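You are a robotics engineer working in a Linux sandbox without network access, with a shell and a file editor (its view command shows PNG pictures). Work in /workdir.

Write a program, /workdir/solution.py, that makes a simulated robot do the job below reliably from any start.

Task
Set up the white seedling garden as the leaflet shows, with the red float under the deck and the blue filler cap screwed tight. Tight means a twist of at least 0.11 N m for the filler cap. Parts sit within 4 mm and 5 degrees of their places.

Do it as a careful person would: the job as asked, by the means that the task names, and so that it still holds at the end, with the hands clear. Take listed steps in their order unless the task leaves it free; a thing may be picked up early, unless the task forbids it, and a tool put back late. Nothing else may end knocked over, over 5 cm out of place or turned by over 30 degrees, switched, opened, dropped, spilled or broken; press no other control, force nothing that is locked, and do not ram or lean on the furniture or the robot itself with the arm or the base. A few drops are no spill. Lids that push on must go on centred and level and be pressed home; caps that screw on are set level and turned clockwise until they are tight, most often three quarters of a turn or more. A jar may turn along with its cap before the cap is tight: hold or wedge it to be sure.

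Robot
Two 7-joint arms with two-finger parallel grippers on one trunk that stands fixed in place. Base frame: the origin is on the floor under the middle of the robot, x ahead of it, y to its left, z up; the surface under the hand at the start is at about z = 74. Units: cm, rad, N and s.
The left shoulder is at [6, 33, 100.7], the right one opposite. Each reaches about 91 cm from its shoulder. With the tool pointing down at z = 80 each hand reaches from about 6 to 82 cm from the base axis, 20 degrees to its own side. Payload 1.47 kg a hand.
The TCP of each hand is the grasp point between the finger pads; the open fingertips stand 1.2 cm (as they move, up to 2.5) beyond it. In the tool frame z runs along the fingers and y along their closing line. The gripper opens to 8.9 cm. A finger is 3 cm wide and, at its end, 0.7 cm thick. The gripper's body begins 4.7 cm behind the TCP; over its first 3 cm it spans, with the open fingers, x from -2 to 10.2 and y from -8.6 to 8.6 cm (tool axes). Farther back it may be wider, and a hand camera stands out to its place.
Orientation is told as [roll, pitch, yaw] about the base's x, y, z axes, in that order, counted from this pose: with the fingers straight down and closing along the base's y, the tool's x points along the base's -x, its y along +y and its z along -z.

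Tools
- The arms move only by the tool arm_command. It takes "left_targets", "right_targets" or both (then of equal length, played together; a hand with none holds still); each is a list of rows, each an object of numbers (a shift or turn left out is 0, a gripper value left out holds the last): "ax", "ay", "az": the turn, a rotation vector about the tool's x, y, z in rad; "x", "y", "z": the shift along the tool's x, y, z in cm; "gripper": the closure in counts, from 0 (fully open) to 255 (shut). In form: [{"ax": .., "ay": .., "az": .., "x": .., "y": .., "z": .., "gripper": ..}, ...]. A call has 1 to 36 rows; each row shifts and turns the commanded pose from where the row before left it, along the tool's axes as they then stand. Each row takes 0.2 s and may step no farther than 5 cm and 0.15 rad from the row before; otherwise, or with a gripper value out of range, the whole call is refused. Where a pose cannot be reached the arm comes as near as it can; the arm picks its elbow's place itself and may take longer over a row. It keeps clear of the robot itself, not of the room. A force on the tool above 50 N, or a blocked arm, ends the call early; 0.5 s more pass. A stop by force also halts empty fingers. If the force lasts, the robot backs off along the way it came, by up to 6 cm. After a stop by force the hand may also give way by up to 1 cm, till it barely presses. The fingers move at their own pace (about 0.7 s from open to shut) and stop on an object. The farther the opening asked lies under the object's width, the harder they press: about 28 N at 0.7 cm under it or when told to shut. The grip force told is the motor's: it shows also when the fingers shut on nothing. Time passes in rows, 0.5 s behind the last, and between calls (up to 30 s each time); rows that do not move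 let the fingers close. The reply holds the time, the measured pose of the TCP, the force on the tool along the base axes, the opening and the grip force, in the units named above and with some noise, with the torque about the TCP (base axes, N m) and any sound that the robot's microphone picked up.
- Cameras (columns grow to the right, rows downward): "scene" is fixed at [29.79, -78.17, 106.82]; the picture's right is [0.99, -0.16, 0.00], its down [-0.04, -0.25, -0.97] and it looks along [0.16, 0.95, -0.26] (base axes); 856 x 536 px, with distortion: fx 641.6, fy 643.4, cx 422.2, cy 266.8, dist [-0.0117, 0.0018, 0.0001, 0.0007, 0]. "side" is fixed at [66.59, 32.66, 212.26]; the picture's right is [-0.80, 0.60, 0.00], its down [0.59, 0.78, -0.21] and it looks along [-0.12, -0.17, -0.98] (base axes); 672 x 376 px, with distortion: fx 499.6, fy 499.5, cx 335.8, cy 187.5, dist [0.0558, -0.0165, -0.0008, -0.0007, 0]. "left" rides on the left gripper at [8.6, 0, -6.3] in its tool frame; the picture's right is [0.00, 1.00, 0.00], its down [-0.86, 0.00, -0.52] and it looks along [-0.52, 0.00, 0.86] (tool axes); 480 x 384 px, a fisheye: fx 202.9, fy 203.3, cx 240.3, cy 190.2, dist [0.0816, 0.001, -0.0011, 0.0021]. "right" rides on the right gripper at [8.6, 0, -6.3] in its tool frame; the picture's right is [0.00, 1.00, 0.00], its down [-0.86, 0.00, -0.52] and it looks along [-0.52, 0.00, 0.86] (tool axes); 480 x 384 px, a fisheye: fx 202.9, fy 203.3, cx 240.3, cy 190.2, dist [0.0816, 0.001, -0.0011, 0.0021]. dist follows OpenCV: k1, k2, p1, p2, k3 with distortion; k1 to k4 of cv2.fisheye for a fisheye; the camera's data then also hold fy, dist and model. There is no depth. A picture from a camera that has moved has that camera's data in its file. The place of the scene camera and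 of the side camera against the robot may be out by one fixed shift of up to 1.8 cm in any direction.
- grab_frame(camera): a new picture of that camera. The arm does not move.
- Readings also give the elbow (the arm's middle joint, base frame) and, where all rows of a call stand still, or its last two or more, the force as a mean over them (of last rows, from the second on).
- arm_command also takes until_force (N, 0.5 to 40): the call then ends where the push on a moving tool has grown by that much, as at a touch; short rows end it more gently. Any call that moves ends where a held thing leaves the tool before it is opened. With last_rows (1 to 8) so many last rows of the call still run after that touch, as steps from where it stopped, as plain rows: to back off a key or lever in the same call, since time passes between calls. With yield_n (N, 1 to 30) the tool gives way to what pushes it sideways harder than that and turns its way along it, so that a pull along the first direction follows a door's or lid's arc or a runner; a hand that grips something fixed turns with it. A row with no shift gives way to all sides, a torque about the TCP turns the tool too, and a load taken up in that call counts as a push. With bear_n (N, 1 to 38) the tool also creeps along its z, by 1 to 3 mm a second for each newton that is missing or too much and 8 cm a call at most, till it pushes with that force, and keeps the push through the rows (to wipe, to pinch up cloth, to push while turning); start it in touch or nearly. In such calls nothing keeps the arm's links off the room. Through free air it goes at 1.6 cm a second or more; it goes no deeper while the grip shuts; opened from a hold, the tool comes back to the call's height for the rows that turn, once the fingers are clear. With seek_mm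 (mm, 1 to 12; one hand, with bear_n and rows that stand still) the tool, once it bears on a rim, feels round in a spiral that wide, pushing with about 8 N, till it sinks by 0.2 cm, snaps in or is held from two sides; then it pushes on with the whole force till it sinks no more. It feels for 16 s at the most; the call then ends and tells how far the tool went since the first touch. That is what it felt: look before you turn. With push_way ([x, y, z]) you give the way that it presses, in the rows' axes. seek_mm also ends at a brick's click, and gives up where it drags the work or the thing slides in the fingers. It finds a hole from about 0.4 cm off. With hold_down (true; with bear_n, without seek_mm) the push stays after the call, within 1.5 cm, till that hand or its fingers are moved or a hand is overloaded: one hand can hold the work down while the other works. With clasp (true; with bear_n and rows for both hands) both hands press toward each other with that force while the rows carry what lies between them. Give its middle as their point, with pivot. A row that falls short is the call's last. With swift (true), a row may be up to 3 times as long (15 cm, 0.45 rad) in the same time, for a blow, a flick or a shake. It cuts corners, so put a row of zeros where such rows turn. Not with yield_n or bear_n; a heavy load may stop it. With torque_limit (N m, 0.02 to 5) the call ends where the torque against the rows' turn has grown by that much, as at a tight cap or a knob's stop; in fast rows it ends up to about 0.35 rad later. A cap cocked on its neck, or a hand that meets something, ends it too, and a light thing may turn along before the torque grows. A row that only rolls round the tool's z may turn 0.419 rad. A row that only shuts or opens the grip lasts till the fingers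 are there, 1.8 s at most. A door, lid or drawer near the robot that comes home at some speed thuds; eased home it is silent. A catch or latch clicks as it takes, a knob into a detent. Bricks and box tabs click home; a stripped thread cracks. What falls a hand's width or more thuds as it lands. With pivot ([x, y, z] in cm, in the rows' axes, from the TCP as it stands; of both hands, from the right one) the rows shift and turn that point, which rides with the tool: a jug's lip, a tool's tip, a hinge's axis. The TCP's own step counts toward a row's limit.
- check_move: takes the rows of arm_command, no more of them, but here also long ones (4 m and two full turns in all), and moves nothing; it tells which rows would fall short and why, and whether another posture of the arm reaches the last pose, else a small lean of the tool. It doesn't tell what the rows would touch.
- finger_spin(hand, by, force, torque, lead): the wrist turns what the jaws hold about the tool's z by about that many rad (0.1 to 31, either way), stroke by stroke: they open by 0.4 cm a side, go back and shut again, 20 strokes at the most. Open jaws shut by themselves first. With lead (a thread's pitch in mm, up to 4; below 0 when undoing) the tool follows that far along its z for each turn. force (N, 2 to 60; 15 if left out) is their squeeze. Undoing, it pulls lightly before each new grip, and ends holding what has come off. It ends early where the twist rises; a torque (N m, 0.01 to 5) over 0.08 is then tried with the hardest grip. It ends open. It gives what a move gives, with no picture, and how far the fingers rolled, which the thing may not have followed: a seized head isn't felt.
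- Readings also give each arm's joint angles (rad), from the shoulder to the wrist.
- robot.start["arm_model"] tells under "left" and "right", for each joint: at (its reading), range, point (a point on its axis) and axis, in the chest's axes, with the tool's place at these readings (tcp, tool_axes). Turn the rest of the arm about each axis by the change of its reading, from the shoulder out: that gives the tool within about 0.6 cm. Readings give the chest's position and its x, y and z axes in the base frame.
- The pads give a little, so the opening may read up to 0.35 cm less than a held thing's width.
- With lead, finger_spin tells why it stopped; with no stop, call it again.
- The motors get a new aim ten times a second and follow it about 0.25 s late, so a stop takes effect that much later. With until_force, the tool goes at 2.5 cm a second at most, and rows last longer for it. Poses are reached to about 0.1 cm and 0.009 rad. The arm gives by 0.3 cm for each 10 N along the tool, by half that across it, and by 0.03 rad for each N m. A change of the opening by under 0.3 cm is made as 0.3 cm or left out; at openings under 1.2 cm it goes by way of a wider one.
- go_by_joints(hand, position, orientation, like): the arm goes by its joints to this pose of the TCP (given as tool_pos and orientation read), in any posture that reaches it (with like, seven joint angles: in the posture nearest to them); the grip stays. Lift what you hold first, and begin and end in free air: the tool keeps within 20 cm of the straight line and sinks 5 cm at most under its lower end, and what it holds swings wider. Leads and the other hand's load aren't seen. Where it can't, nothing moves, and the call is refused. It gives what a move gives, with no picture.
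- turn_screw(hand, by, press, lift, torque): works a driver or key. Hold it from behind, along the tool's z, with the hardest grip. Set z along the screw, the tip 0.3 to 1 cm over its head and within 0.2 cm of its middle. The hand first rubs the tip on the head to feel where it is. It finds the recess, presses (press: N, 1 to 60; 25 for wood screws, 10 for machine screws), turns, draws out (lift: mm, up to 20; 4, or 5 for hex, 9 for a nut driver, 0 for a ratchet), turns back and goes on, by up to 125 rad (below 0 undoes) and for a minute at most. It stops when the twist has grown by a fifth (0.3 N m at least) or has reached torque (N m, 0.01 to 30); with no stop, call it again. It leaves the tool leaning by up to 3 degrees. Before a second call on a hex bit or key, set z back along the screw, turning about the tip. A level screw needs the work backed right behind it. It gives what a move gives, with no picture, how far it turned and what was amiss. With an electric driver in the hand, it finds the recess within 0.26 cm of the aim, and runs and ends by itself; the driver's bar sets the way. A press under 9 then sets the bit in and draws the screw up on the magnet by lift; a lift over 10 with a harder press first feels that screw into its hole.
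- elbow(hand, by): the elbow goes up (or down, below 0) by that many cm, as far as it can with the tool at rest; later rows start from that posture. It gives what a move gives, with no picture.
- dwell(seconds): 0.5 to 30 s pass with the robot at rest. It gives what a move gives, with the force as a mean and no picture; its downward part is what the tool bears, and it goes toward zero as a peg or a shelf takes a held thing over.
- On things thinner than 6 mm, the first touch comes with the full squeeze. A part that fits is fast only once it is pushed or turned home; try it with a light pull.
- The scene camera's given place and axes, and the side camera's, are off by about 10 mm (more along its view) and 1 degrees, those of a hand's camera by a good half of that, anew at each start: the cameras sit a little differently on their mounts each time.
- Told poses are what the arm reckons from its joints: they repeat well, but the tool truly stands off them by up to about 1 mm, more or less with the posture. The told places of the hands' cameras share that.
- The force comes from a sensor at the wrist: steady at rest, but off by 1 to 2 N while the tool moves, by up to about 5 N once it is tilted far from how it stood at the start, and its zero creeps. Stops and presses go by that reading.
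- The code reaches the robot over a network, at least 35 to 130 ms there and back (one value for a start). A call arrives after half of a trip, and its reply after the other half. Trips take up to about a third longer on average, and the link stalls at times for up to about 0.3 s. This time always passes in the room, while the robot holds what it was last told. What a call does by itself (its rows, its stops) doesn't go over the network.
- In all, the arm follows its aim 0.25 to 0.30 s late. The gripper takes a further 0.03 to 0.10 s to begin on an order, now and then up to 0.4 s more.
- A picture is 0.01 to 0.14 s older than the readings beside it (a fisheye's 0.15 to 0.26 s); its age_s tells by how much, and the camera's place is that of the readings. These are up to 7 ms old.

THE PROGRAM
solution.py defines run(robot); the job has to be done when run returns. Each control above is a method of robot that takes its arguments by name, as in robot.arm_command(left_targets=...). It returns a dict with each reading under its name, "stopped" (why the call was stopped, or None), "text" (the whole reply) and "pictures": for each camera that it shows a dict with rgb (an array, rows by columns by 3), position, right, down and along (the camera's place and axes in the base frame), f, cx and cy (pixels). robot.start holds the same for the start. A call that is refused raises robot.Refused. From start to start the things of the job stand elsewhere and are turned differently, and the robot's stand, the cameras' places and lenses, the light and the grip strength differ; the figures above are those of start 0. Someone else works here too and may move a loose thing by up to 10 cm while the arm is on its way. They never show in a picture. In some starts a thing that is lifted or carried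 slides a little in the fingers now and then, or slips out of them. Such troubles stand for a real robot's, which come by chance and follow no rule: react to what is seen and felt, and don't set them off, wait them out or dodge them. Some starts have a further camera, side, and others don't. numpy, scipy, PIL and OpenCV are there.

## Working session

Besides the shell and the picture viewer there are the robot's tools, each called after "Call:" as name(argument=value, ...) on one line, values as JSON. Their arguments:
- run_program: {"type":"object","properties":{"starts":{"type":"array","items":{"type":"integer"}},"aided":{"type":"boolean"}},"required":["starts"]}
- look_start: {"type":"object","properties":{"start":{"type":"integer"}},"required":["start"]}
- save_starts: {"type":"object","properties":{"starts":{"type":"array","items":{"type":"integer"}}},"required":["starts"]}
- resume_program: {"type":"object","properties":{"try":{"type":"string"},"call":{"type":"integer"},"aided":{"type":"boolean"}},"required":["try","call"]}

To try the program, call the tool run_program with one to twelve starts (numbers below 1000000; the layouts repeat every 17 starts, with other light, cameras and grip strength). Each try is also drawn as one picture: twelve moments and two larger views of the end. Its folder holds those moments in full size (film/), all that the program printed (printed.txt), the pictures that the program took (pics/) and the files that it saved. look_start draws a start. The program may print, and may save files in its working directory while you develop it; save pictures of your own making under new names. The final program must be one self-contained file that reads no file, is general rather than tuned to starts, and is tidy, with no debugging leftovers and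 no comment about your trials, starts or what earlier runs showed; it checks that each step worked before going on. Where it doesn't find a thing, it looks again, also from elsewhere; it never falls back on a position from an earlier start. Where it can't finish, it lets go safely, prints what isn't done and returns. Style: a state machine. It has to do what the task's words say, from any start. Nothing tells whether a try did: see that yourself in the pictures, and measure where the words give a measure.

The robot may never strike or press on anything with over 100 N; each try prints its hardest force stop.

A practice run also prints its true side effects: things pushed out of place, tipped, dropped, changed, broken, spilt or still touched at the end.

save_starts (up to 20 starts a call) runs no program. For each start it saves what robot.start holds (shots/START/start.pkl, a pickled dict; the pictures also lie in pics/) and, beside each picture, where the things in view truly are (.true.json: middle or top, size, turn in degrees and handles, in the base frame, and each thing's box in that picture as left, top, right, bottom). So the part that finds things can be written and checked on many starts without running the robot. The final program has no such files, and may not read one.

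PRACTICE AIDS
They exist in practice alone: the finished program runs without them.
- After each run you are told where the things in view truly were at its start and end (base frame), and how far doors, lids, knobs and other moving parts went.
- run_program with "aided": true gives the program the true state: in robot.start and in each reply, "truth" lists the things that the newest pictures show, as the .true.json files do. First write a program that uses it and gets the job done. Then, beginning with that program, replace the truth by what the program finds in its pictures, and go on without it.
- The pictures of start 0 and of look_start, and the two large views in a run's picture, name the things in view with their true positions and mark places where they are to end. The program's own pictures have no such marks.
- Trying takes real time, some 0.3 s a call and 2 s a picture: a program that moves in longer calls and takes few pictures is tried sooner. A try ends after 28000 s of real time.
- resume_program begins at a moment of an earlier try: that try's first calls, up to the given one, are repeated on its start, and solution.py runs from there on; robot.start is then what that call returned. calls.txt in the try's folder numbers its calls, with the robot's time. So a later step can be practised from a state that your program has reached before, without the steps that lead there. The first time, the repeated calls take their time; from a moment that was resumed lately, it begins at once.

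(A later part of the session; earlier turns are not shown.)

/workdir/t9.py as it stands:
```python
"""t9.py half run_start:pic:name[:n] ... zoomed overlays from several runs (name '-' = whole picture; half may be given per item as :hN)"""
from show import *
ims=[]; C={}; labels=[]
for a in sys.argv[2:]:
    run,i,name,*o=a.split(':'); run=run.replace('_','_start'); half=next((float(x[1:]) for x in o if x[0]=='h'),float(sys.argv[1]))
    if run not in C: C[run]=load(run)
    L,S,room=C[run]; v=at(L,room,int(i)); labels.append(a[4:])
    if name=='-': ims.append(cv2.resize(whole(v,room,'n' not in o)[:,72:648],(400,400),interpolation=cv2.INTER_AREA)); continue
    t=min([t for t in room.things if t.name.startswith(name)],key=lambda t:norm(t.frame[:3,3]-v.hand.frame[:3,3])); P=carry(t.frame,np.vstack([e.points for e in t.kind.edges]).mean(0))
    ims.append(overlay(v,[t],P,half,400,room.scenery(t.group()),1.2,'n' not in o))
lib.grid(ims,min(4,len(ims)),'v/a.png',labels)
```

Call:
run_program(starts=[169,170,171,172,173,174,175,176], aided=true)

```text
start 169: the program ran to its end; ended at 1464 s after 976 calls; force stops 0; side effects: none; picture: runs/041_start169/film.png
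truly, at the start (base frame, cm): garden tank middle [62.6, -12.4, 77.5], turned -96.0 degrees; level float middle [43.3, -28.2, 78.1], turned 149.0 degrees; garden deck middle [38.5, -8.7, 75.1], turned -88.0 degrees; net cup middle [40.7, 17.4, 76.5], turned -168.0 degrees; seedling plug middle [34.2, 29.5, 76.6], turned 6.0 degrees; clear dome middle [42.0, 28.7, 76.3], turned 117.0 degrees; kale marker middle [53.4, -37.8, 77.5], turned -97.0 degrees; net cup middle [42.8, 37.6, 76.5], turned -105.0 degrees; seedling plug middle [73.3, 35.2, 76.6], turned 114.0 degrees; clear dome middle [68.6, 23.5, 76.3], turned 68.0 degrees; basil marker middle [58.4, -38.4, 77.5], turned -97.0 degrees; net cup middle [57.8, 26.1, 76.5], turned -43.0 degrees; seedling plug middle [60.7, 17.0, 76.6], turned -172.0 degrees; clear dome middle [53.1, 12.6, 76.3], turned -7.0 degrees; chard marker middle [48.5, -37.2, 77.5], turned -97.0 degrees; lamp post middle [65.3, -36.6, 83.5], turned -97.0 degrees
truly, at the end (base frame, cm): garden tank middle [63.1, -12.5, 77.5], turned -96.0 degrees; level float middle [65.7, -0.5, 78.7], turned -157.0 degrees; garden deck middle [63.2, -12.6, 81.1], turned -96.0 degrees; net cup middle [65.0, -5.8, 79.2], turned 88.0 degrees; seedling plug middle [63.6, -19.3, 79.7], turned 95.0 degrees; clear dome middle [63.6, -19.3, 83.1], turned -22.0 degrees; kale marker middle [60.2, -5.4, 83.0], turned -96.0 degrees; net cup middle [63.6, -19.3, 79.2], turned 158.0 degrees; seedling plug middle [64.3, -12.7, 79.7], turned 85.0 degrees; clear dome middle [64.2, -12.7, 83.1], turned -6.0 degrees; basil marker middle [59.4, -12.1, 83.0], turned -96.0 degrees; net cup middle [64.2, -12.7, 79.2], turned -146.0 degrees; seedling plug middle [65.0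, -5.9, 79.7], turned 167.0 degrees; clear dome middle [65.0, -5.8, 83.1], turned -29.0 degrees; chard marker middle [58.7, -18.9, 83.0], turned -96.0 degrees; lamp post middle [61.4, -28.8, 85.5], turned -81.0 degrees
The garden is set up.

start 170: the program ran to its end; ended at 737 s after 387 calls; force stops 0; side effects: none; picture: runs/041_start170/film.png
truly, at the start (base frame, cm): garden tank middle [57.1, -2.5, 77.5], turned 82.0 degrees; level float middle [35.6, -22.7, 78.1], turned -84.0 degrees; garden deck middle [33.3, -1.2, 75.1], turned -85.0 degrees; net cup middle [55.5, 36.4, 76.5], turned -81.0 degrees; seedling plug middle [31.8, 20.7, 76.6], turned -78.0 degrees; clear dome middle [39.5, 22.6, 76.3], turned 67.0 degrees; kale marker middle [47.9, -28.1, 77.5], turned -93.0 degrees; net cup middle [49.4, 26.0, 76.5], turned 179.0 degrees; seedling plug middle [61.9, 40.8, 76.6], turned 84.0 degrees; clear dome middle [62.8, 34.4, 76.3], turned 96.0 degrees; basil marker middle [52.9, -28.3, 77.5], turned -93.0 degrees; net cup middle [57.2, 26.1, 76.5], turned -52.0 degrees; seedling plug middle [71.7, 27.9, 76.6], turned 22.0 degrees; clear dome middle [59.0, 48.4, 76.3], turned 87.0 degrees; chard marker middle [42.9, -27.9, 77.5], turned -93.0 degrees; lamp post middle [59.6, -26.0, 83.5], turned -93.0 degrees
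truly, at the end (base frame, cm): garden tank middle [57.1, -2.5, 77.5], turned 82.0 degrees; level float middle [54.1, -14.3, 78.7], turned -138.0 degrees; garden deck middle [57.9, 3.3, 81.7], turned 82.0 degrees; net cup middle [55.5, 36.4, 76.5], turned -81.0 degrees; seedling plug middle [31.8, 20.7, 76.6], turned -78.0 degrees; clear dome middle [39.5, 22.6, 76.3], turned 67.0 degrees; kale marker middle [47.9, -28.1, 77.5], turned -93.0 degrees; net cup middle [49.4, 26.0, 76.5], turned 179.0 degrees; seedling plug middle [61.9, 40.8, 76.6], turned 84.0 degrees; clear dome middle [62.8, 34.4, 76.3], turned 96.0 degrees; basil marker middle [52.9, -28.3, 77.5], turned -93.0 degrees; net cup middle [57.2, 26.1, 76.5], turned -52.0 degrees; seedling plug middle [71.7, 27.9, 76.6], turned 22.0 degrees; clear dome middle [59.0, 48.4, 76.3], turned 87.0 degrees; chard marker middle [42.9, -27.9, 77.5], turned -93.0 degrees; lamp post middle [59.6, -26.0, 83.5], turned -93.0 degrees
The cap is nowhere to be seen.

start 171: the program ran to its end; ended at 1304 s after 966 calls; force stops 0; side effects: none; picture: runs/041_start171/film.png
truly, at the start (base frame, cm): garden tank middle [63.3, -11.5, 77.5], turned -89.0 degrees; level float middle [38.7, -28.8, 78.1], turned 73.0 degrees; garden deck middle [39.5, -10.0, 75.1], turned -90.0 degrees; net cup middle [37.3, 21.5, 76.5], turned -102.0 degrees; seedling plug middle [38.4, 12.4, 76.6], turned 114.0 degrees; clear dome middle [38.7, 37.7, 76.3], turned -8.0 degrees; kale marker middle [52.6, -38.5, 77.5], turned -86.0 degrees; net cup middle [57.5, 26.4, 76.5], turned -126.0 degrees; seedling plug middle [32.2, 9.4, 76.6], turned -176.0 degrees; clear dome middle [45.9, 27.5, 76.3], turned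 3.0 degrees; basil marker middle [57.6, -38.2, 77.5], turned -86.0 degrees; net cup middle [60.2, 13.4, 76.5], turned -74.0 degrees; seedling plug middle [68.3, 40.6, 76.6], turned 67.0 degrees; clear dome middle [51.6, 15.1, 76.3], turned 12.0 degrees; chard marker middle [47.7, -38.8, 77.5], turned -86.0 degrees; lamp post middle [64.1, -35.1, 83.5], turned -86.0 degrees
truly, at the end (base frame, cm): garden tank middle [63.2, -11.5, 77.5], turned -89.0 degrees; level float middle [64.2, 0.8, 78.7], turned 14.0 degrees; garden deck middle [63.2, -11.4, 81.1], turned -89.0 degrees; net cup middle [64.5, -18.1, 79.2], turned 124.0 degrees; seedling plug middle [64.4, -4.6, 79.7], turned -115.0 degrees; clear dome middle [64.4, -18.0, 83.1], turned -146.0 degrees; kale marker middle [59.4, -4.7, 83.0], turned -89.0 degrees; net cup middle [64.3, -11.4, 79.2], turned 132.0 degrees; seedling plug middle [64.3, -11.3, 79.7], turned 141.0 degrees; clear dome middle [64.3, -11.3, 83.1], turned 152.0 degrees; basil marker middle [59.5, -11.5, 83.0], turned -89.0 degrees; net cup middle [64.4, -4.5, 79.2], turned -91.0 degrees; seedling plug middle [64.5, -18.1, 79.7], turned -51.0 degrees; clear dome middle [64.4, -4.4, 83.1], turned 0.0 degrees; chard marker middle [59.6, -18.3, 83.0], turned -89.0 degrees; lamp post middle [63.5, -27.8, 85.5], turned -89.0 degrees
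The garden is set up.

start 172: the program ran to its end; ended at 1278 s after 863 calls; force stops 0; side effects: none; picture: runs/041_start172/film.png
truly, at the start (base frame, cm): garden tank middle [68.7, -10.6, 77.5], turned -93.0 degrees; level float middle [50.0, -27.3, 78.1], turned 56.0 degrees; garden deck middle [45.8, -7.7, 75.1], turned -89.0 degrees; net cup middle [78.5, 36.0, 76.5], turned 84.0 degrees; seedling plug middle [44.4, 29.1, 76.6], turned -170.0 degrees; clear dome middle [63.4, 19.8, 76.3], turned 75.0 degrees; kale marker middle [52.6, -35.9, 77.5], turned -91.0 degrees; net cup middle [41.3, 37.8, 76.5], turned 55.0 degrees; seedling plug middle [70.3, 16.9, 76.6], turned 82.0 degrees; clear dome middle [80.4, 13.5, 76.3], turned 56.0 degrees; basil marker middle [57.6, -35.9, 77.5], turned -91.0 degrees; net cup middle [49.1, 15.6, 76.5], turned -176.0 degrees; seedling plug middle [56.1, 26.5, 76.6], turned 116.0 degrees; clear dome middle [55.3, 38.6, 76.3], turned 85.0 degrees; chard marker middle [47.6, -35.8, 77.5], turned -91.0 degrees; lamp post middle [64.2, -33.3, 83.5], turned -91.0 degrees
truly, at the end (base frame, cm): garden tank middle [68.7, -10.4, 77.5], turned -93.0 degrees; level float middle [70.7, 1.7, 78.7], turned 9.0 degrees; garden deck middle [68.7, -10.3, 81.1], turned -93.0 degrees; net cup middle [69.9, -10.3, 79.2], turned 28.0 degrees; seedling plug middle [69.6, -17.1, 79.7], turned 47.0 degrees; clear dome middle [69.7, -10.3, 83.1], turned 27.0 degrees; kale marker middle [65.3, -3.3, 83.0], turned -93.0 degrees; net cup middle [69.6, -17.2, 79.2], turned -69.0 degrees; seedling plug middle [70.2, -3.5, 79.7], turned 146.0 degrees; clear dome middle [70.2, -3.6, 83.1], turned 24.0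 degrees; basil marker middle [65.0, -10.0, 83.0], turned -93.0 degrees; net cup middle [70.2, -3.5, 79.2], turned 143.0 degrees; seedling plug middle [70.0, -10.3, 79.7], turned 28.0 degrees; clear dome middle [69.6, -17.2, 83.1], turned -69.0 degrees; chard marker middle [64.5, -16.9, 83.0], turned -93.0 degrees; lamp post middle [67.7, -26.6, 85.5], turned -78.0 degrees
The garden is set up.

start 173: the program ran to its end; ended at 587 s after 367 calls; force stops 0; side effects: none; picture: runs/041_start173/film.png
truly, at the start (base frame, cm): garden tank middle [67.4, -6.4, 77.5], turned -98.0 degrees; level float middle [43.9, -24.7, 78.1], turned 142.0 degrees; garden deck middle [42.6, -2.8, 75.1], turned -91.0 degrees; net cup middle [46.6, 18.3, 76.5], turned -80.0 degrees; seedling plug middle [47.7, 30.0, 76.6], turned -159.0 degrees; clear dome middle [44.0, 41.7, 76.3], turned 122.0 degrees; kale marker middle [56.0, -34.5, 77.5], turned -92.0 degrees; net cup middle [40.0, 29.0, 76.5], turned 166.0 degrees; seedling plug middle [62.2, 30.2, 76.6], turned -37.0 degrees; clear dome middle [55.5, 45.7, 76.3], turned -114.0 degrees; basil marker middle [61.0, -34.6, 77.5], turned -92.0 degrees; net cup middle [64.7, 20.0, 76.5], turned -91.0 degrees; seedling plug middle [75.8, 25.6, 76.6], turned 69.0 degrees; clear dome middle [82.6, 34.4, 76.3], turned 125.0 degrees; chard marker middle [51.0, -34.4, 77.5], turned -92.0 degrees; lamp post middle [67.6, -32.1, 83.5], turned -92.0 degrees
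truly, at the end (base frame, cm): garden tank middle [67.4, -6.4, 77.5], turned -98.0 degrees; level float middle [70.3, 5.4, 78.7], turned 104.0 degrees; garden deck middle [35.8, -2.6, 75.1], turned 87.0 degrees; net cup middle [46.6, 18.3, 76.5], turned -80.0 degrees; seedling plug middle [47.7, 30.0, 76.6], turned -159.0 degrees; clear dome middle [44.0, 41.7, 76.3], turned 122.0 degrees; kale marker middle [56.0, -34.5, 77.5], turned -92.0 degrees; net cup middle [40.0, 29.0, 76.5], turned 166.0 degrees; seedling plug middle [62.2, 30.2, 76.6], turned -37.0 degrees; clear dome middle [55.5, 45.7, 76.3], turned -114.0 degrees; basil marker middle [61.0, -34.6, 77.5], turned -92.0 degrees; net cup middle [64.7, 20.0, 76.5], turned -91.0 degrees; seedling plug middle [75.8, 25.6, 76.6], turned 69.0 degrees; clear dome middle [82.6, 34.4, 76.3], turned 125.0 degrees; chard marker middle [51.0, -34.4, 77.5], turned -92.0 degrees; lamp post middle [67.6, -32.1, 83.5], turned -92.0 degrees
The deck is nowhere to be seen.

start 174: the program ran to its end; ended at 1451 s after 959 calls; force stops 0; side effects: none; picture: runs/041_start174/film.png
truly, at the start (base frame, cm): garden tank middle [62.9, 3.7, 77.5], turned -84.0 degrees; level float middle [34.9, -14.2, 78.1], turned 172.0 degrees; garden deck middle [38.8, 7.3, 75.1], turned -91.0 degrees; net cup middle [43.2, 28.5, 76.5], turned -95.0 degrees; seedling plug middle [48.7, 37.7, 76.6], turned 138.0 degrees; clear dome middle [34.6, 33.7, 76.3], turned 69.0 degrees; kale marker middle [52.9, -21.5, 77.5], turned -94.0 degrees; net cup middle [57.5, 31.0, 76.5], turned -61.0 degrees; seedling plug middle [70.3, 31.3, 76.6], turned -143.0 degrees; clear dome middle [76.3, 42.7, 76.3],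 turned 78.0 degrees; basil marker middle [57.9, -21.8, 77.5], turned -94.0 degrees; net cup middle [49.9, 48.8, 76.5], turned -36.0 degrees; seedling plug middle [61.9, 39.8, 76.6], turned 109.0 degrees; clear dome middle [36.4, 53.1, 76.3], turned -147.0 degrees; chard marker middle [47.9, -21.2, 77.5], turned -94.0 degrees; lamp post middle [64.7, -19.5, 83.5], turned -94.0 degrees
truly, at the end (base frame, cm): garden tank middle [62.2, 2.5, 77.5], turned -79.0 degrees; level float middle [61.0, 14.8, 78.7], turned -130.0 degrees; garden deck middle [62.2, 2.5, 81.1], turned -79.0 degrees; net cup middle [63.5, 2.6, 79.2], turned -125.0 degrees; seedling plug middle [64.6, -3.9, 79.7], turned -88.0 degrees; clear dome middle [63.4, 2.5, 83.1], turned 50.0 degrees; kale marker middle [57.2, 8.5, 83.0], turned -79.0 degrees; net cup middle [62.2, 9.3, 79.2], turned -90.0 degrees; seedling plug middle [62.3, 9.3, 79.7], turned -160.0 degrees; clear dome middle [62.2, 9.3, 83.1], turned 58.0 degrees; basil marker middle [58.3, 1.7, 83.0], turned -79.0 degrees; net cup middle [64.7, -4.0, 79.2], turned -109.0 degrees; seedling plug middle [63.3, 2.7, 79.7], turned 84.0 degrees; clear dome middle [64.6, -4.0, 83.1], turned 163.0 degrees; chard marker middle [59.8, -4.9, 83.0], turned -79.0 degrees; lamp post middle [65.4, -13.5, 85.5], turned -79.0 degrees
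The garden is set up.

start 175: the program ran to its end; ended at 1377 s after 1053 calls; force stops 0; side effects: none; picture: runs/041_start175/film.png
truly, at the start (base frame, cm): garden tank middle [66.8, -1.6, 77.5], turned -86.0 degrees; level float middle [45.9, -18.6, 78.1], turned 153.0 degrees; garden deck middle [43.9, 0.1, 75.1], turned -89.0 degrees; net cup middle [42.3, 26.0, 76.5], turned -83.0 degrees; seedling plug middle [58.1, 44.4, 76.6], turned 26.0 degrees; clear dome middle [56.0, 31.0, 76.3], turned -2.0 degrees; kale marker middle [57.3, -28.2, 77.5], turned -82.0 degrees; net cup middle [52.2, 21.6, 76.5], turned -67.0 degrees; seedling plug middle [41.7, 37.8, 76.6], turned -113.0 degrees; clear dome middle [66.4, 38.7, 76.3], turned 50.0 degrees; basil marker middle [62.3, -27.5, 77.5], turned -82.0 degrees; net cup middle [70.2, 22.8, 76.5], turned 50.0 degrees; seedling plug middle [44.3, 51.2, 76.6], turned 32.0 degrees; clear dome middle [84.5, 36.1, 76.3], turned -87.0 degrees; chard marker middle [52.4, -28.9, 77.5], turned -82.0 degrees; lamp post middle [68.4, -23.9, 83.5], turned -82.0 degrees
truly, at the end (base frame, cm): garden tank middle [66.8, -1.6, 77.5], turned -86.0 degrees; level float middle [67.2, 10.6, 78.7], turned -172.0 degrees; garden deck middle [66.8, -1.5, 81.1], turned -86.0 degrees; net cup middle [68.5, -8.1, 79.2], turned 163.0 degrees; seedling plug middle [67.5, 5.3, 79.7], turned -10.0 degrees; clear dome middle [67.6, 5.2, 83.1], turned -27.0 degrees; kale marker middle [62.6, 4.9, 83.0], turned -86.0 degrees; net cup middle [68.1, -1.5, 79.2], turned -107.0 degrees; seedling plug middle [68.0, -1.5, 79.7], turned -47.0 degrees; clear dome middle [68.0, -1.5, 83.1], turned 9.0 degrees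; basil marker middle [63.1, -1.8, 83.0], turned -86.0 degrees; net cup middle [67.6, 5.3, 79.2], turned 37.0 degrees; seedling plug middle [68.5, -8.1, 79.7], turned -65.0 degrees; clear dome middle [68.5, -8.1, 83.1], turned -128.0 degrees; chard marker middle [63.6, -8.6, 83.0], turned -86.0 degrees; lamp post middle [68.0, -17.9, 85.5], turned -71.0 degrees
The garden is set up.

start 176: the program ran to its end; ended at 1248 s after 834 calls; force stops 0; side effects: none; picture: runs/041_start176/film.png
truly, at the start (base frame, cm): garden tank middle [73.2, 4.8, 77.5], turned -90.0 degrees; level float middle [45.2, -14.5, 78.1], turned -16.0 degrees; garden deck middle [50.7, 5.2, 75.1], turned -83.0 degrees; net cup middle [49.5, 33.4, 76.5], turned -163.0 degrees; seedling plug middle [52.9, 56.2, 76.6], turned -163.0 degrees; clear dome middle [65.2, 38.3, 76.3], turned -80.0 degrees; kale marker middle [59.3, -20.3, 77.5], turned -92.0 degrees; net cup middle [84.1, 43.4, 76.5], turned -158.0 degrees; seedling plug middle [73.4, 36.9, 76.6], turned -158.0 degrees; clear dome middle [53.3, 24.9, 76.3], turned 7.0 degrees; basil marker middle [64.3, -20.5, 77.5], turned -92.0 degrees; net cup middle [74.3, 27.5, 76.5], turned 96.0 degrees; seedling plug middle [64.8, 31.2, 76.6], turned -88.0 degrees; clear dome middle [54.6, 46.1, 76.3], turned 119.0 degrees; chard marker middle [54.3, -20.2, 77.5], turned -92.0 degrees; lamp post middle [71.0, -18.0, 83.5], turned -92.0 degrees
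truly, at the end (base frame, cm): garden tank middle [72.6, 4.6, 77.5], turned -87.0 degrees; level float middle [73.2, 16.9, 78.7], turned -59.0 degrees; garden deck middle [72.7, 4.5, 81.1], turned -87.0 degrees; net cup middle [73.8, 4.7, 79.2], turned 180.0 degrees; seedling plug middle [74.3, -2.0, 79.7], turned 109.0 degrees; clear dome middle [73.7, 4.8, 83.1], turned -120.0 degrees; kale marker middle [68.3, 11.2, 83.0], turned -87.0 degrees; net cup middle [74.3, -2.2, 79.2], turned 169.0 degrees; seedling plug middle [73.8, 4.6, 79.7], turned 166.0 degrees; clear dome middle [73.3, 11.4, 83.1], turned -4.0 degrees; basil marker middle [68.6, 4.3, 83.0], turned 93.0 degrees; net cup middle [73.4, 11.5, 79.2], turned 36.0 degrees; seedling plug middle [73.5, 11.5, 79.7], turned -99.0 degrees; clear dome middle [74.3, -2.2, 83.1], turned 175.0 degrees; chard marker middle [69.0, -2.4, 83.0], turned -87.0 degrees; lamp post middle [73.5, -11.7, 85.5], turned -71.0 degrees
The garden is set up.
```

```bash
cd /workdir && grep -l "leant\|hardest" runs/041_*/trace.txt; ./sum.py 041 170 173 | cut -c1-150
```

```text
== 041_start170
  0 SURV p1 : HOOK plan [] ['deck', "post at the float's end", "plug at the cap's end", 'float', 'filler cap']
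  50 GRAS p18 float right tilt 0.00: HOOK slide float [-0.1 -0.01 0.33 0.06 0.52 0.17]
  93 GRAS p28 deck left tilt 0.15: HOOK slide deck [-0.7 0.04 0.41 -0.06 5.21 -0.01]
  109 AIM p29 deck left tilt 0.15: SAY Setback: the deck seems to have slid in the fingers
  112 EXAMINE deck left tilt 0.15
  151 GRAS p41 filler cap right tilt 0.00: HOOK slide filler cap [0.81 -0.01 0.14 -0. 4.47 -0.11]
  168 AIM p42 filler cap right tilt 0.00: SAY Setback: the cap seems to have slid in the fingers
  171 EXAMINE filler cap right tilt 0.00
  194 TIGH p48 filler cap right tilt 0.00: SAY Setback: the cap doesn't get tight
  204 SEAR p54 filler cap right tilt 0.00: PIN cap False [59.19 16.33 75.76] lean 1.57
  204 SEAR p57 filler cap right tilt 0.00: PIN cap False [46.67 -38.97 75.76] lean 1.57
  204 SEAR p66 filler cap right tilt 0.00: PIN cap False [43.62 -18.06 75.76] lean 1.57
  204 SEAR p69 filler cap right tilt 0.00: PIN cap False [55.42 -16.64 75.76] lean 1.57
  204 SEAR p76 filler cap right tilt 0.00: PIN cap False [53.85 6.98 82.16] lean 1.57
  204 SEAR p83 filler cap right tilt 0.00: PIN cap False [63.74 11.15 75.76] lean 1.57
  204 SEAR p86 filler cap right tilt 0.00: PIN cap False [52.2 -4.46 81.55] lean 1.28
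  204 SEAR p92 filler cap right tilt 0.00: PIN cap False [51.1 -14.18 82.16] lean 1.57
  204 SEAR p95 filler cap right tilt 0.00: PIN cap False [52.92 0.45 82.16] lean 1.57
  204 SEAR p101 filler cap right tilt 0.00: PIN cap False [72.08 -34.2 74.89] lean 0.00
  204 SEAR p104 filler cap right tilt 0.00: PIN cap False [52.93 -16.43 82.16] lean 1.57
  204 SEAR p104 filler cap right tilt 0.00: SAY The cap is nowhere to be seen.
  385 FINI p104 filler cap right tilt 0.00: SAY Not done: filler cap, net cup at the float's end, net cup in the middle, net cup at the cap's end, plu
== 041_start173
  0 SURV p1 : HOOK plan [] ["post at the float's end", 'dome in the middle', 'float', 'deck', 'lamp bar']
  50 GRAS p18 float right tilt 0.30: HOOK slide float [-1.01 -0.04 0.36 0.4 1.72 0.01]
  66 AIM p19 float right tilt 0.30: fit float 0.55 21 d [-0.06 0.06 -0.03 -0.14 -0.3 -0.03] e [0.6 0.1 0.5]
  66 AIM p19 float right tilt 0.30: SAY Setback: the float seems to have slid in the fingers
  69 EXAMINE float right tilt 0.30
  107 GRAS p32 deck right tilt 0.15: HOOK slide deck [-0.01 -0.05 0.49 -0.11 -4.64 0.01]
  107 GRAS p32 deck right tilt 0.15: SAY Setback: the fingers didn't close on the deck
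  119 SEAR p38 deck right tilt 0.15: PIN deck True [43.43 -2.9 74.75] lean 0.00 e [0. -0.1 -0.]
  167 AIM p44 deck right tilt 0.15: SAY Setback: the deck seems to have slid in the fingers
  170 EXAMINE deck right tilt 0.15
  214 EXAMINE deck right tilt 0.15
  264 SEAT p66 deck right tilt 0.15: SAY Setback: the deck doesn't go in
  269 EXAMINE deck right tilt 0.15
  286 PUT_DOWN deck right tilt 0.15
  291 SEAR p92 deck right tilt 0.15: SAY The deck is nowhere to be seen.
  366 FINI p92 deck right tilt 0.15: SAY Not done: deck, filler cap, net cup at the float's end, net cup in the middle, net cup at the cap's end, p
  deck right tilt 0.15: 7 tries
```

```bash
cd /workdir && cat tt.sh; ./tt.sh 041_start170 151 204 185 | grep -v "  go \|find " | head -60
```

```text
#!/bin/bash
# tt.sh RUN_startN from to [width] : trace between two calls
awk -v a=$2 -v b=$3 '/^\[/{c=substr($1,2)+0} c>=a&&c<b' runs/$1/trace.txt | grep -v "^  go\|^  arm  .*g 0\.[0-9] el" | sed 's/  */ /g; s/ T \[[^]]*\]//; s/ el [-0-9.]*//; s/ m\[[^]]*\]//; s/stopped in row/STOP/; s/until_force/uf/' | cut -c1-${4:-120}
[151] GRASP t=236
 arm {'uf': 4.0} [37.07,-30.22,80.66] F [0.2,0.8,0.4] w 5.2 g 0.2 2.3s 
 pic 40
 fit cap 0.90 89 d [-0.03 0.01 0. 0. 0. -0. ]
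 arm {'uf': 4.0} [37.1,-30.25,77.17] F [0.0,0.9,0.7] w 5.2 g 0.1 2.3s 
 pic 41
 fit cap 0.90 132 d [-0. -0. 0. 0. 0. 0.]
 arm {'uf': 3} [37.26,-29.48,77.36] F [-0.2,0.0,0.7] w 5.2 g 0.1 1.0s 
HOOK slide filler cap [ 0.81 -0.01 0.14 -0. 4.47 -0.11]
 arm [37.28,-29.47,77.37] F [0.0,0.2,0.7] w 3.52 g 28.1 1.8s 
 arm [37.25,-29.46,86.35] F [0.1,0.2,0.6] w 3.52 g 27.8 1.5s 
[162] CARRY t=250
[168] AIM t=258
 pic 42
 fit cap 0.29 10 d [-0.07 0. -0.05 0. -0.09 -0. ]
 best cap 0.87 31 d [ 0.83 -0.05 0.15 0.04 4.92 -0.02] lean 0.09
SAY Setback: the cap seems to have slid in the fingers
[170] RECOVER t=259
 arm {'uf': 8} [57.84,9.69,91.43] F [0.0,0.2,0.6] w 3.52 g 27.6 3.0s 
[171] EXAMINE t=262
 pic 43
 pic 44
 pic 45
 pic 46
 fit cap 0.55 83 d [ 0.04 -0. -0.16 0.01 0.04 0. ]
 best cap 0.86 132 d [ 0.9 -0.06 0.19 0.04 2.42 -0.02] lean 0.04
 fit cap 0.83 31 d [-0.01 -0.01 0.01 0. 0.01 -0. ]
[184] CARRY t=284
[185] AIM t=289
 pic 47
 fit cap 0.83 30 d [-0. -0.02 0.01 0.01 0.02 -0. ]
 fit tank 0.62 109 d [-0.08 0.04 0. 0. 0. 0.5 ] e [0. 0. 0.]
 arm {'uf': 4.0} [57.24,10.55,86.34] F [0.1,0.2,0.4] w 3.52 g 27.6 1.8s 
 pic 48
 fit cap 0.87 60 d [-0. -0.01 -0. 0.01 0.04 -0. ]
 fit tank 0.63 193 d [0.02 0.11 0. 0. 0. 0.08] e [0. 0.2 0. ]
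 arm {'uf': 4.0} [57.24,10.68,86.34] F [-0.1,0.5,-0.1] w 3.52 g 27.7 1.1s 
[191] SEAT t=294
 arm {'uf': 4.0} [57.28,10.75,84.74] F [0.4,-0.1,1.0] w 3.52 g 27.9 3.1s STOP 11d): the force on the tool changed by as much as was asked; the
 arm {'bear_n': 7} [57.29,10.77,84.72] F [0.1,0.3,6.6] w 3.52 g 27.6 2.3s 
 arm [57.24,10.71,84.73] F [0.6,1.1,2.6] w 3.52 g 27.7 0.9s 
[194] TIGHTEN t=300 off [ 0.03 0. 0.69 0.07 0.02 29.8 ]
 arm {'torque_limit': 0.15,'bear_n': 6} [57.93,10.86,84.69] F [0.3,1.8,5.9] w 3.52 g 27.0 2.5s 
 arm [57.86,10.71,84.73] F [-0.5,0.4,1.7] w 3.52 g 28.0 0.9s 
 arm [57.59,9.92,83.86] F [0.2,0.5,0.6] w 0.0 g 21.6 1.3s 
SAY Setback: the cap doesn't get tight
```

```bash
cd /workdir && ./tt.sh 041_start173 150 226 175 | grep -v "  go \|find \|  pic" | head -75
```

```text
[152] GRASP t=230
 arm {'uf': 4.0} [39.59,-2.94,81.36] F [-0.2,-0.2,0.4] w 3.05 g 0.1 2.2s 
 pic 42
 fit deck 0.80 470 d [-0.02 0. 0. 0. 0. -0.02] e [ 0. -0.1 -0. ]
 arm {'uf': 4.0} [39.6,-2.93,77.88] F [-0.1,-0.2,0.2] w 3.05 g 0.1 2.1s 
 pic 43
 fit deck 0.80 677 d [-0. -0.01 0. 0. 0. 0.01] e [ 0. -0.1 -0. ]
 arm [39.6,-2.95,77.89] F [-0.6,-0.3,0.1] w 1.2 g 27.7 1.1s 
 arm [39.62,-3.0,86.93] F [-0.3,0.0,-1.3] w 1.2 g 28.1 1.4s 
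[162] CARRY t=241
[167] AIM t=249
 pic 44
 fit deck 0.18 38 d [-0.09 0.1 -0.01 0.35 -0.56 0.69]
 best deck 0.16 33 d [ 0.5 0.11 -0.36 -0.06 -0.43 0.62] lean 0.01
SAY Setback: the deck seems to have slid in the fingers
[169] RECOVER t=250
 arm {'uf': 8} [63.7,-5.71,92.66] F [-0.1,0.1,-1.0] w 1.2 g 27.7 2.1s 
[170] EXAMINE t=252
 pic 45
 pic 46
 pic 47
 pic 48
 fit deck 0.16 134 d [-0.04 0.02 -0.03 0.31 -0.37 0.48]
 best deck 0.18 111 d [-2.04 -0.01 -3.78 -0.57 -3.77 0.26] lean 0.06
 fit tank 0.55 555 d [0.09 0.06 0. 0. 0. 0.24] e [0.1 0. 0. ]
[183] CARRY t=268
[184] AIM t=276
 pic 49
 fit deck 0.22 46 d [-0.09 0.09 0. 0.27 -0.55 0.66]
 best deck 0.18 38 d [ 0.46 0.09 0.03 -0.42 -5.09 0.45] lean 0.09
 arm {'uf': 4.0} [63.78,-5.6,87.29] F [-0.2,0.0,-0.9] w 1.2 g 27.9 1.8s 
 pic 50
 fit deck 0.19 79 d [-0.12 0.1 0.04 0.36 -0.65 0.73]
 best deck 0.28 142 d [ 0.82 0.08 2.64 -0.72 -0.96 0.18] lean 0.02
 arm {'uf': 4.0} [63.78,-5.58,87.33] F [-0.1,-0.1,-0.9] w 1.2 g 27.7 1.6s 
[190] SEAT t=281
 arm {'uf': 4.0} [63.81,-5.57,84.9] F [0.2,0.2,0.5] w 1.2 g 28.0 3.5s STOP 15d): the force on the tool changed by as much as was asked; the
 arm {'bear_n': 6} [63.85,-5.56,84.89] F [-1.2,-0.6,4.9] w 1.2 g 27.7 2.2s 
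 arm [63.83,-5.56,84.9] F [0.3,1.0,0.5] w 1.2 g 27.9 1.0s 
 arm [63.83,-5.5,89.15] F [0.2,0.0,-1.2] w 1.2 g 28.0 2.4s 
[194] AIM t=290
 pic 51
 fit deck 0.16 33 d [-0.02 0.09 0.07 -0.05 -3.39 0.54]
 best deck 0.17 37 d [ 0.16 0.06 0.84 -2.04 -10.91 0.17] lean 0.19
 arm {'uf': 4.0} [63.68,-5.79,87.39] F [-0.1,0.1,-0.7] w 1.2 g 28.0 1.7s 
 pic 52
 fit deck 0.16 68 d [-0.12 0.11 0.07 0.68 -0.75 0.46]
 best deck 0.26 133 d [ 0.9 0.07 2.59 -0.82 -0.05 0.34] lean 0.02
 arm {'uf': 4.0} [63.73,-5.78,87.32] F [-0.1,0.0,-0.9] w 1.2 g 28.4 1.5s 
[200] SEAT t=295
 arm {'uf': 4.0} [63.84,-5.73,84.85] F [-0.2,0.0,0.8] w 1.2 g 28.3 3.6s STOP 15d): the force on the tool changed by as much as was asked; the
 arm {'bear_n': 6} [63.81,-5.76,84.85] F [-1.1,-0.7,4.9] w 1.2 g 27.7 2.2s 
 arm [63.76,-5.69,84.88] F [-0.2,0.8,1.1] w 1.2 g 27.5 0.7s 
 arm [63.74,-5.77,89.19] F [-0.1,0.1,-1.0] w 1.2 g 27.7 2.4s 
[204] AIM t=304
 pic 53
 fit deck 0.19 41 d [-0.11 0.11 0.05 0.46 -2.11 0.53]
 best deck 0.15 28 d [ 1.39 -0.08 -1.87 0.57 4.2 0.02] lean 0.07
 arm {'uf': 4.0} [63.85,-5.37,87.41] F [-0.2,0.0,-0.7] w 1.2 g 28.0 1.6s 
 pic 54
 fit deck 0.17 72 d [-0.15 0.11 0.12 0.44 -2.04 0.5 ]
 best deck 0.28 143 d [ 0.58 0.07 2.75 -0.55 -0.61 0.16] lean 0.02
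 arm {'uf': 4.0} [63.84,-5.38,87.4] F [-0.3,0.0,-0.9] w 1.2 g 27.4 1.3s 
[210] SEAT t=309
 arm {'uf': 4.0} [63.89,-5.35,84.88] F [0.0,0.2,0.4] w 1.2 g 28.1 3.6s STOP 15d): the force on the tool changed by as much as was asked; the
 arm {'bear_n': 6} [63.86,-5.37,84.87] F [-1.0,-0.4,4.8] w 1.2 g 27.6 2.2s 
 arm [63.86,-5.37,84.87] F [-0.1,0.3,1.1] w 1.2 g 27.2 0.8s 
 arm [63.84,-5.4,89.19] F [-0.4,0.2,-0.9] w 1.2 g 27.9 2.3s 
[214] EXAMINE t=318
 pic 55
 pic 56
 pic 57
 pic 58
 fit deck 0.17 150 d [-0.11 0.07 0.04 0.34 -0.68 0.57]
 best deck 0.14 66 d [-1.67 0.03 -4.43 0.33 20.48 0.06] lean 0.36
```

```bash
cd /workdir && awk '/^\[194\] TIGHTEN/{f=1} f{print; n++} n>16{exit}' runs/041_start170/trace.txt | cut -c1-200; ./tt.sh 041_start173 95 152 150 | grep -v "find \|  pic"; python3 t9.py 14 041_170:39:- 041_170:48:- 041_170:49:- 041_170:50:-:n 041_173:43:- 041_173:44:- 041_173:46:- 041_173:70:-:n
```

```text
[194] TIGHTEN t=300 off [ 0.03  0.    0.69  0.07  0.02 29.8 ]
  arm {'torque_limit': 0.15,'bear_n': 6} [57.93,10.86,84.69] m[ 0.03  0.1  -0.04] F [0.3,1.8,5.9] T [-0.11,-0.06,0.01] w 3.52 g 27.0 el -16.01 2.5s 
  arm  [57.86,10.71,84.73] m[-0.07 -0.15  0.04] F [-0.5,0.4,1.7] T [-0.08,0.01,-0.02] w 3.52 g 28.0 el -16.1 0.9s 
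  arm  [57.87,10.72,84.72] m[ 0.01  0.01 -0.01] F [-0.3,0.6,0.4] T [-0.07,-0.05,-0.01] w 4.32 g 0.0 el -16.09 1.1s 
  arm  [57.68,9.9,83.95] m[0.05 0.   0.02] F [-0.1,0.6,0.8] T [-0.08,-0.02,-0.01] w 4.32 g 0.1 el -15.78 1.0s 
  arm  [57.61,9.91,83.85] m[-0.02  0.01 -0.08] F [0.2,0.6,0.6] T [-0.08,0.03,-0.01] w 4.32 g 0.1 el -19.91 5.3s 
  arm  [57.6,9.92,83.88] m[-0.03  0.02 -0.05] F [0.3,0.6,0.3] T [-0.08,0.04,-0.02] w 4.32 g 0.0 el -19.91 0.9s 
  arm  [57.59,9.92,83.86] m[-0.04  0.02 -0.07] F [0.2,0.5,0.6] T [-0.06,0.03,0.0] w 0.0 g 21.6 el -19.91 1.3s 
  arm  [57.59,9.92,83.86] m[-0.04  0.02 -0.07] F [-0.1,0.2,-0.2] T [-0.03,-0.02,-0.01] w 4.28 g 0.0 el -19.91 1.3s 
  arm  [57.58,9.87,90.82] m[-0.01 -0.05 -0.04] F [0.9,0.0,0.2] T [0.0,0.12,-0.02] w 4.28 g 0.0 el -20.08 1.7s 
SAY Setback: the cap doesn't get tight
[204] RECOVER t=318
[204] CHOOSE t=318
[204] SEARCH t=318
  go right [50.11 15.1  96.74] q [ 0.81  0.68  0.04  1.07 -0.04  1.39 -1.69] dq 0.04 dp 0.02 w 4.28 2.6s 
  arm  [50.12,15.11,96.76] m[0.01 0.01 0.02] F [0.6,0.0,0.3] T [0.02,0.09,-0.01] w 7.96 g 0.0 el -16.5 1.3s 
  pic 49
[97] CHOOSE t=146
[97] APPROACH t=146 deck [42.67 -2.83] right tilt 0.15
 pic 28
 pic 29
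 fit tank 0.75 577 d [-0.01 0.02 0. 0. 0. 0.01] e [ 0. -0. 0.]
 pic 30
 fit deck 0.81 242 d [-0.01 0.02 -0. 0. 0. 0.01] e [ 0.1 -0. -0. ]
[107] GRASP t=162
 arm {'uf': 4.0} [38.81,-2.48,81.33] F [-0.3,0.2,0.4] w 3.05 g 0.0 2.2s 
 pic 31
 fit deck 0.79 454 d [ 0.04 -0.01 -0. 0. 0. -0.03] e [ 0.1 -0. -0. ]
 arm {'uf': 4.0} [38.92,-2.47,77.91] F [-0.1,0.3,0.4] w 3.05 g 0.1 2.2s 
 pic 32
 fit deck 0.79 654 d [ 0.02 -0. -0. 0. 0. -0.06] e [ 0.1 -0. -0. ]
 arm {'uf': 3} [38.96,-2.42,78.42] F [-0.2,-0.1,0.3] w 3.05 g 0.1 0.8s 
HOOK slide deck [-0.01 -0.05 0.49 -0.11 -4.64 0.01]
 arm [38.96,-2.52,78.42] F [-0.2,0.1,0.3] w 0.0 g 21.3 1.2s 
SAY Setback: the fingers didn't close on the deck
[117] RECOVER t=172
 arm {'uf': 8} [38.97,-2.5,86.5] F [-0.2,0.1,0.3] w 2.09 g 0.1 3.8s 
[119] CHOOSE t=177
[119] SEARCH t=177
 pic 33
 pic 34
 pic 35
 best deck 0.89 961 d [ 0.08 0.72 -0.03 -0.47 -0.03 -2.12] lean 0.01 e [ 0. -0.1 -0. ]
 pic 36
 pic 37
 pic 38
 best deck 0.90 1890 d [-0.01 -0.01 0.02 0.08 0.03 -0.03] lean 0.01 e [ 0. -0.1 -0. ]
 best deck 0.89 1878 d [-0. -0. 0.01 -0.02 -0.39 -0.01] lean 0.00 e [ 0. -0.1 -0. ]
 PIN deck True [43.43 -2.9 74.75] lean 0.00 e [ 0. -0.1 -0. ]
[142] CHOOSE t=212
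[142] APPROACH t=212 deck [43.43 -2.9 ] right tilt 0.15
 pic 39
 pic 40
 fit tank 0.73 562 d [-0.02 -0.01 0. 0. 0. 0.04] e [ 0. -0.1 0. ]
 pic 41
 fit deck 0.79 245 d [ 0.02 -0. 0. 0. 0. -0.04] e [ 0.1 -0.1 -0. ]
```

View /workdir/v/a.png

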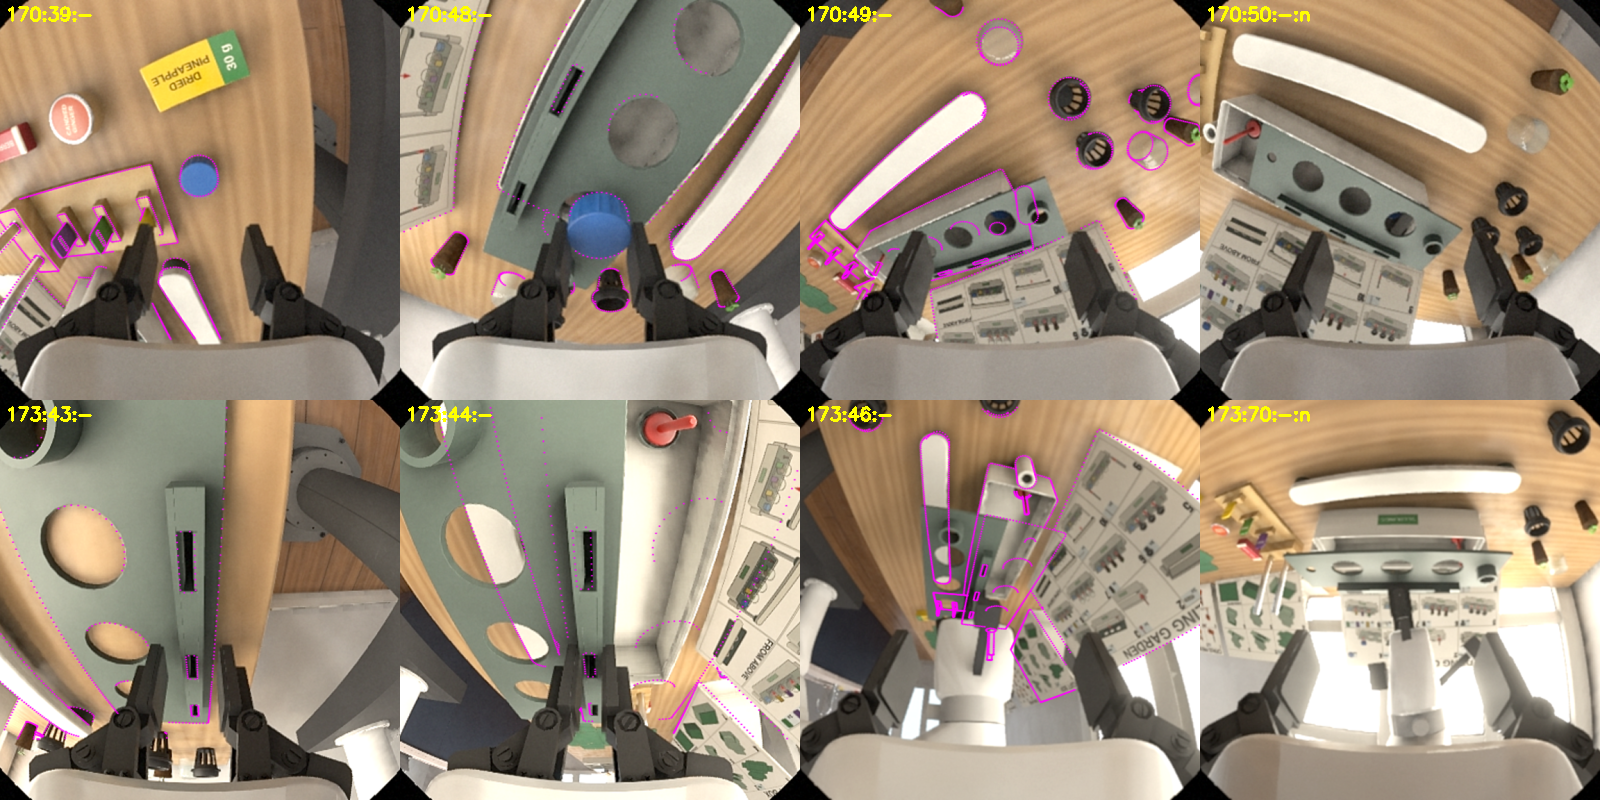

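```bash
cd /workdir && ./tt.sh 041_start170 93 150 170 | grep -v "find "; awk '/^\[291\] SEARCH/{f=1} f' runs/041_start173/trace.txt | grep -v "  go \|  arm" | head -24 | cut -c1-150
```

```text
[93] GRASP t=149
 arm {'uf': 4.0} [29.51,-1.77,81.37] F [0.2,-0.1,0.0] w 3.08 g 0.1 2.3s 
 pic 27
 fit deck 0.44 236 d [-0.01 0. 0. 0. 0. -0.03]
 arm {'uf': 4.0} [29.47,-1.77,77.85] F [-0.2,0.0,-0.1] w 3.08 g 0.0 2.3s 
 pic 28
 fit deck 0.39 294 d [-0.08 0.01 0. 0. 0. -0.33]
 arm {'uf': 3} [29.59,-2.56,78.12] F [-0.2,0.1,-0.5] w 3.08 g 0.1 1.0s 
HOOK slide deck [-0.7 0.04 0.41 -0.06 5.21 -0.01]
 arm [29.57,-2.56,78.11] F [-0.4,0.2,-0.4] w 1.2 g 27.8 1.1s 
 arm [29.5,-2.5,87.12] F [0.1,0.5,-1.9] w 1.2 g 28.5 1.6s 
[104] CARRY t=162
[109] AIM t=169
 pic 29
 fit deck 0.33 60 d [-0.03 0.02 0.01 -0.2 2.45 0.18]
 best deck 0.64 127 d [0.51 0.03 0.16 0.04 4.77 0.22] lean 0.08
SAY Setback: the deck seems to have slid in the fingers
[111] RECOVER t=170
 arm {'uf': 8} [61.02,-2.78,92.58] F [-0.1,0.0,-1.7] w 1.2 g 27.8 2.3s 
[112] EXAMINE t=172
 pic 30
 pic 31
 pic 32
 pic 33
 fit deck 0.40 402 d [ 0.41 0.02 -0.04 -0.18 4.02 -0.3 ]
 best deck 0.45 460 d [ 0.62 0.01 0.04 -0.57 4.43 -0.15] lean 0.08
 fit tank 0.67 508 d [-0.01 0.05 0. 0. 0. 0.15] e [0. 0.1 0. ]
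[125] CARRY t=191
[126] AIM t=200
 pic 34
 fit deck 0.59 115 d [0.1 0.03 0.17 0.19 0.47 0.48]
 best deck 0.59 115 d [0.1 0.04 0.18 0.28 0.46 0.45] lean 0.01
 arm {'uf': 4.0} [60.85,-3.11,87.48] F [0.0,-0.1,-1.6] w 1.2 g 27.8 2.0s 
 pic 35
 fit deck 0.60 235 d [0.08 0.04 0.22 0.36 0.67 0.55]
 best deck 0.60 234 d [0.09 0.04 0.23 0.42 0.67 0.53] lean 0.01
 arm {'uf': 4.0} [60.87,-3.13,87.52] F [-0.6,-0.5,-1.7] w 1.2 g 28.2 1.6s 
[132] SEAT t=205
 arm {'uf': 4.0} [60.87,-3.24,84.44] F [0.0,0.0,0.2] w 1.2 g 28.0 4.5s STOP 19): the force on the tool changed by as much as was asked; the 
 arm {'bear_n': 6} [60.88,-3.25,84.44] F [-0.2,-0.3,4.9] w 1.2 g 27.9 2.3s 
 arm [60.82,-3.22,84.44] F [0.5,-0.8,2.0] w 1.2 g 28.1 0.9s 
[135] RELEASE t=213 off [-0.07 0.01 0.27 -0. -0.39 -0.09]
[137] CHECK t=216
 pic 36
 fit tank 0.72 202 d [ 0.05 -0.16 0. 0. 0. -0.12] e [ 0.1 -0. 0. ]
 pic 37
 pic 38
 fit tank 0.58 704 d [-0.01 0.03 0. 0. 0. -0.04] e [ 0.1 -0. 0. ]
 fit deck 0.45 202 d [ 0.03 -0.01 0.21 -0.03 -0.26 -0.05]
 fit deck 0.48 257 d [ 0.09 0.02 0.31 1.65 -2.28 0.16]
[146] CHOOSE t=229
[146] APPROACH t=229 filler cap [ 37.08 -30.31] right tilt 0.00
 pic 39
 fit cap 0.88 45 d [0.02 0.07 0. 0. 0. 0.02]
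[291] SEARCH t=440
  pic 71
  pic 72
  pic 73
    best deck 0.25 266 d [ 0.17  0.14 -0.02  0.14 -0.19 -0.04] lean 0.00
  pic 74
  pic 75
  pic 76
    best deck 0.23 470 d [ 0.17  0.2   0.13  1.97 -0.1   0.06] lean 0.03
  pic 77
  pic 78
  pic 79
    best deck 0.19 354 d [ 0.16  0.36  0.44  6.26 -0.2  -0.02] lean 0.11
  pic 80
  pic 81
  pic 82
  pic 83
    best deck 0.17 332 d [ 0.14  0.3   0.3   4.35 -0.13  0.02] lean 0.07
  pic 84
  pic 85
  pic 86
    best deck 0.18 312 d [ 0.15  0.3   0.34  4.69 -0.21  0.15] lean 0.08
  pic 87
  pic 88
```

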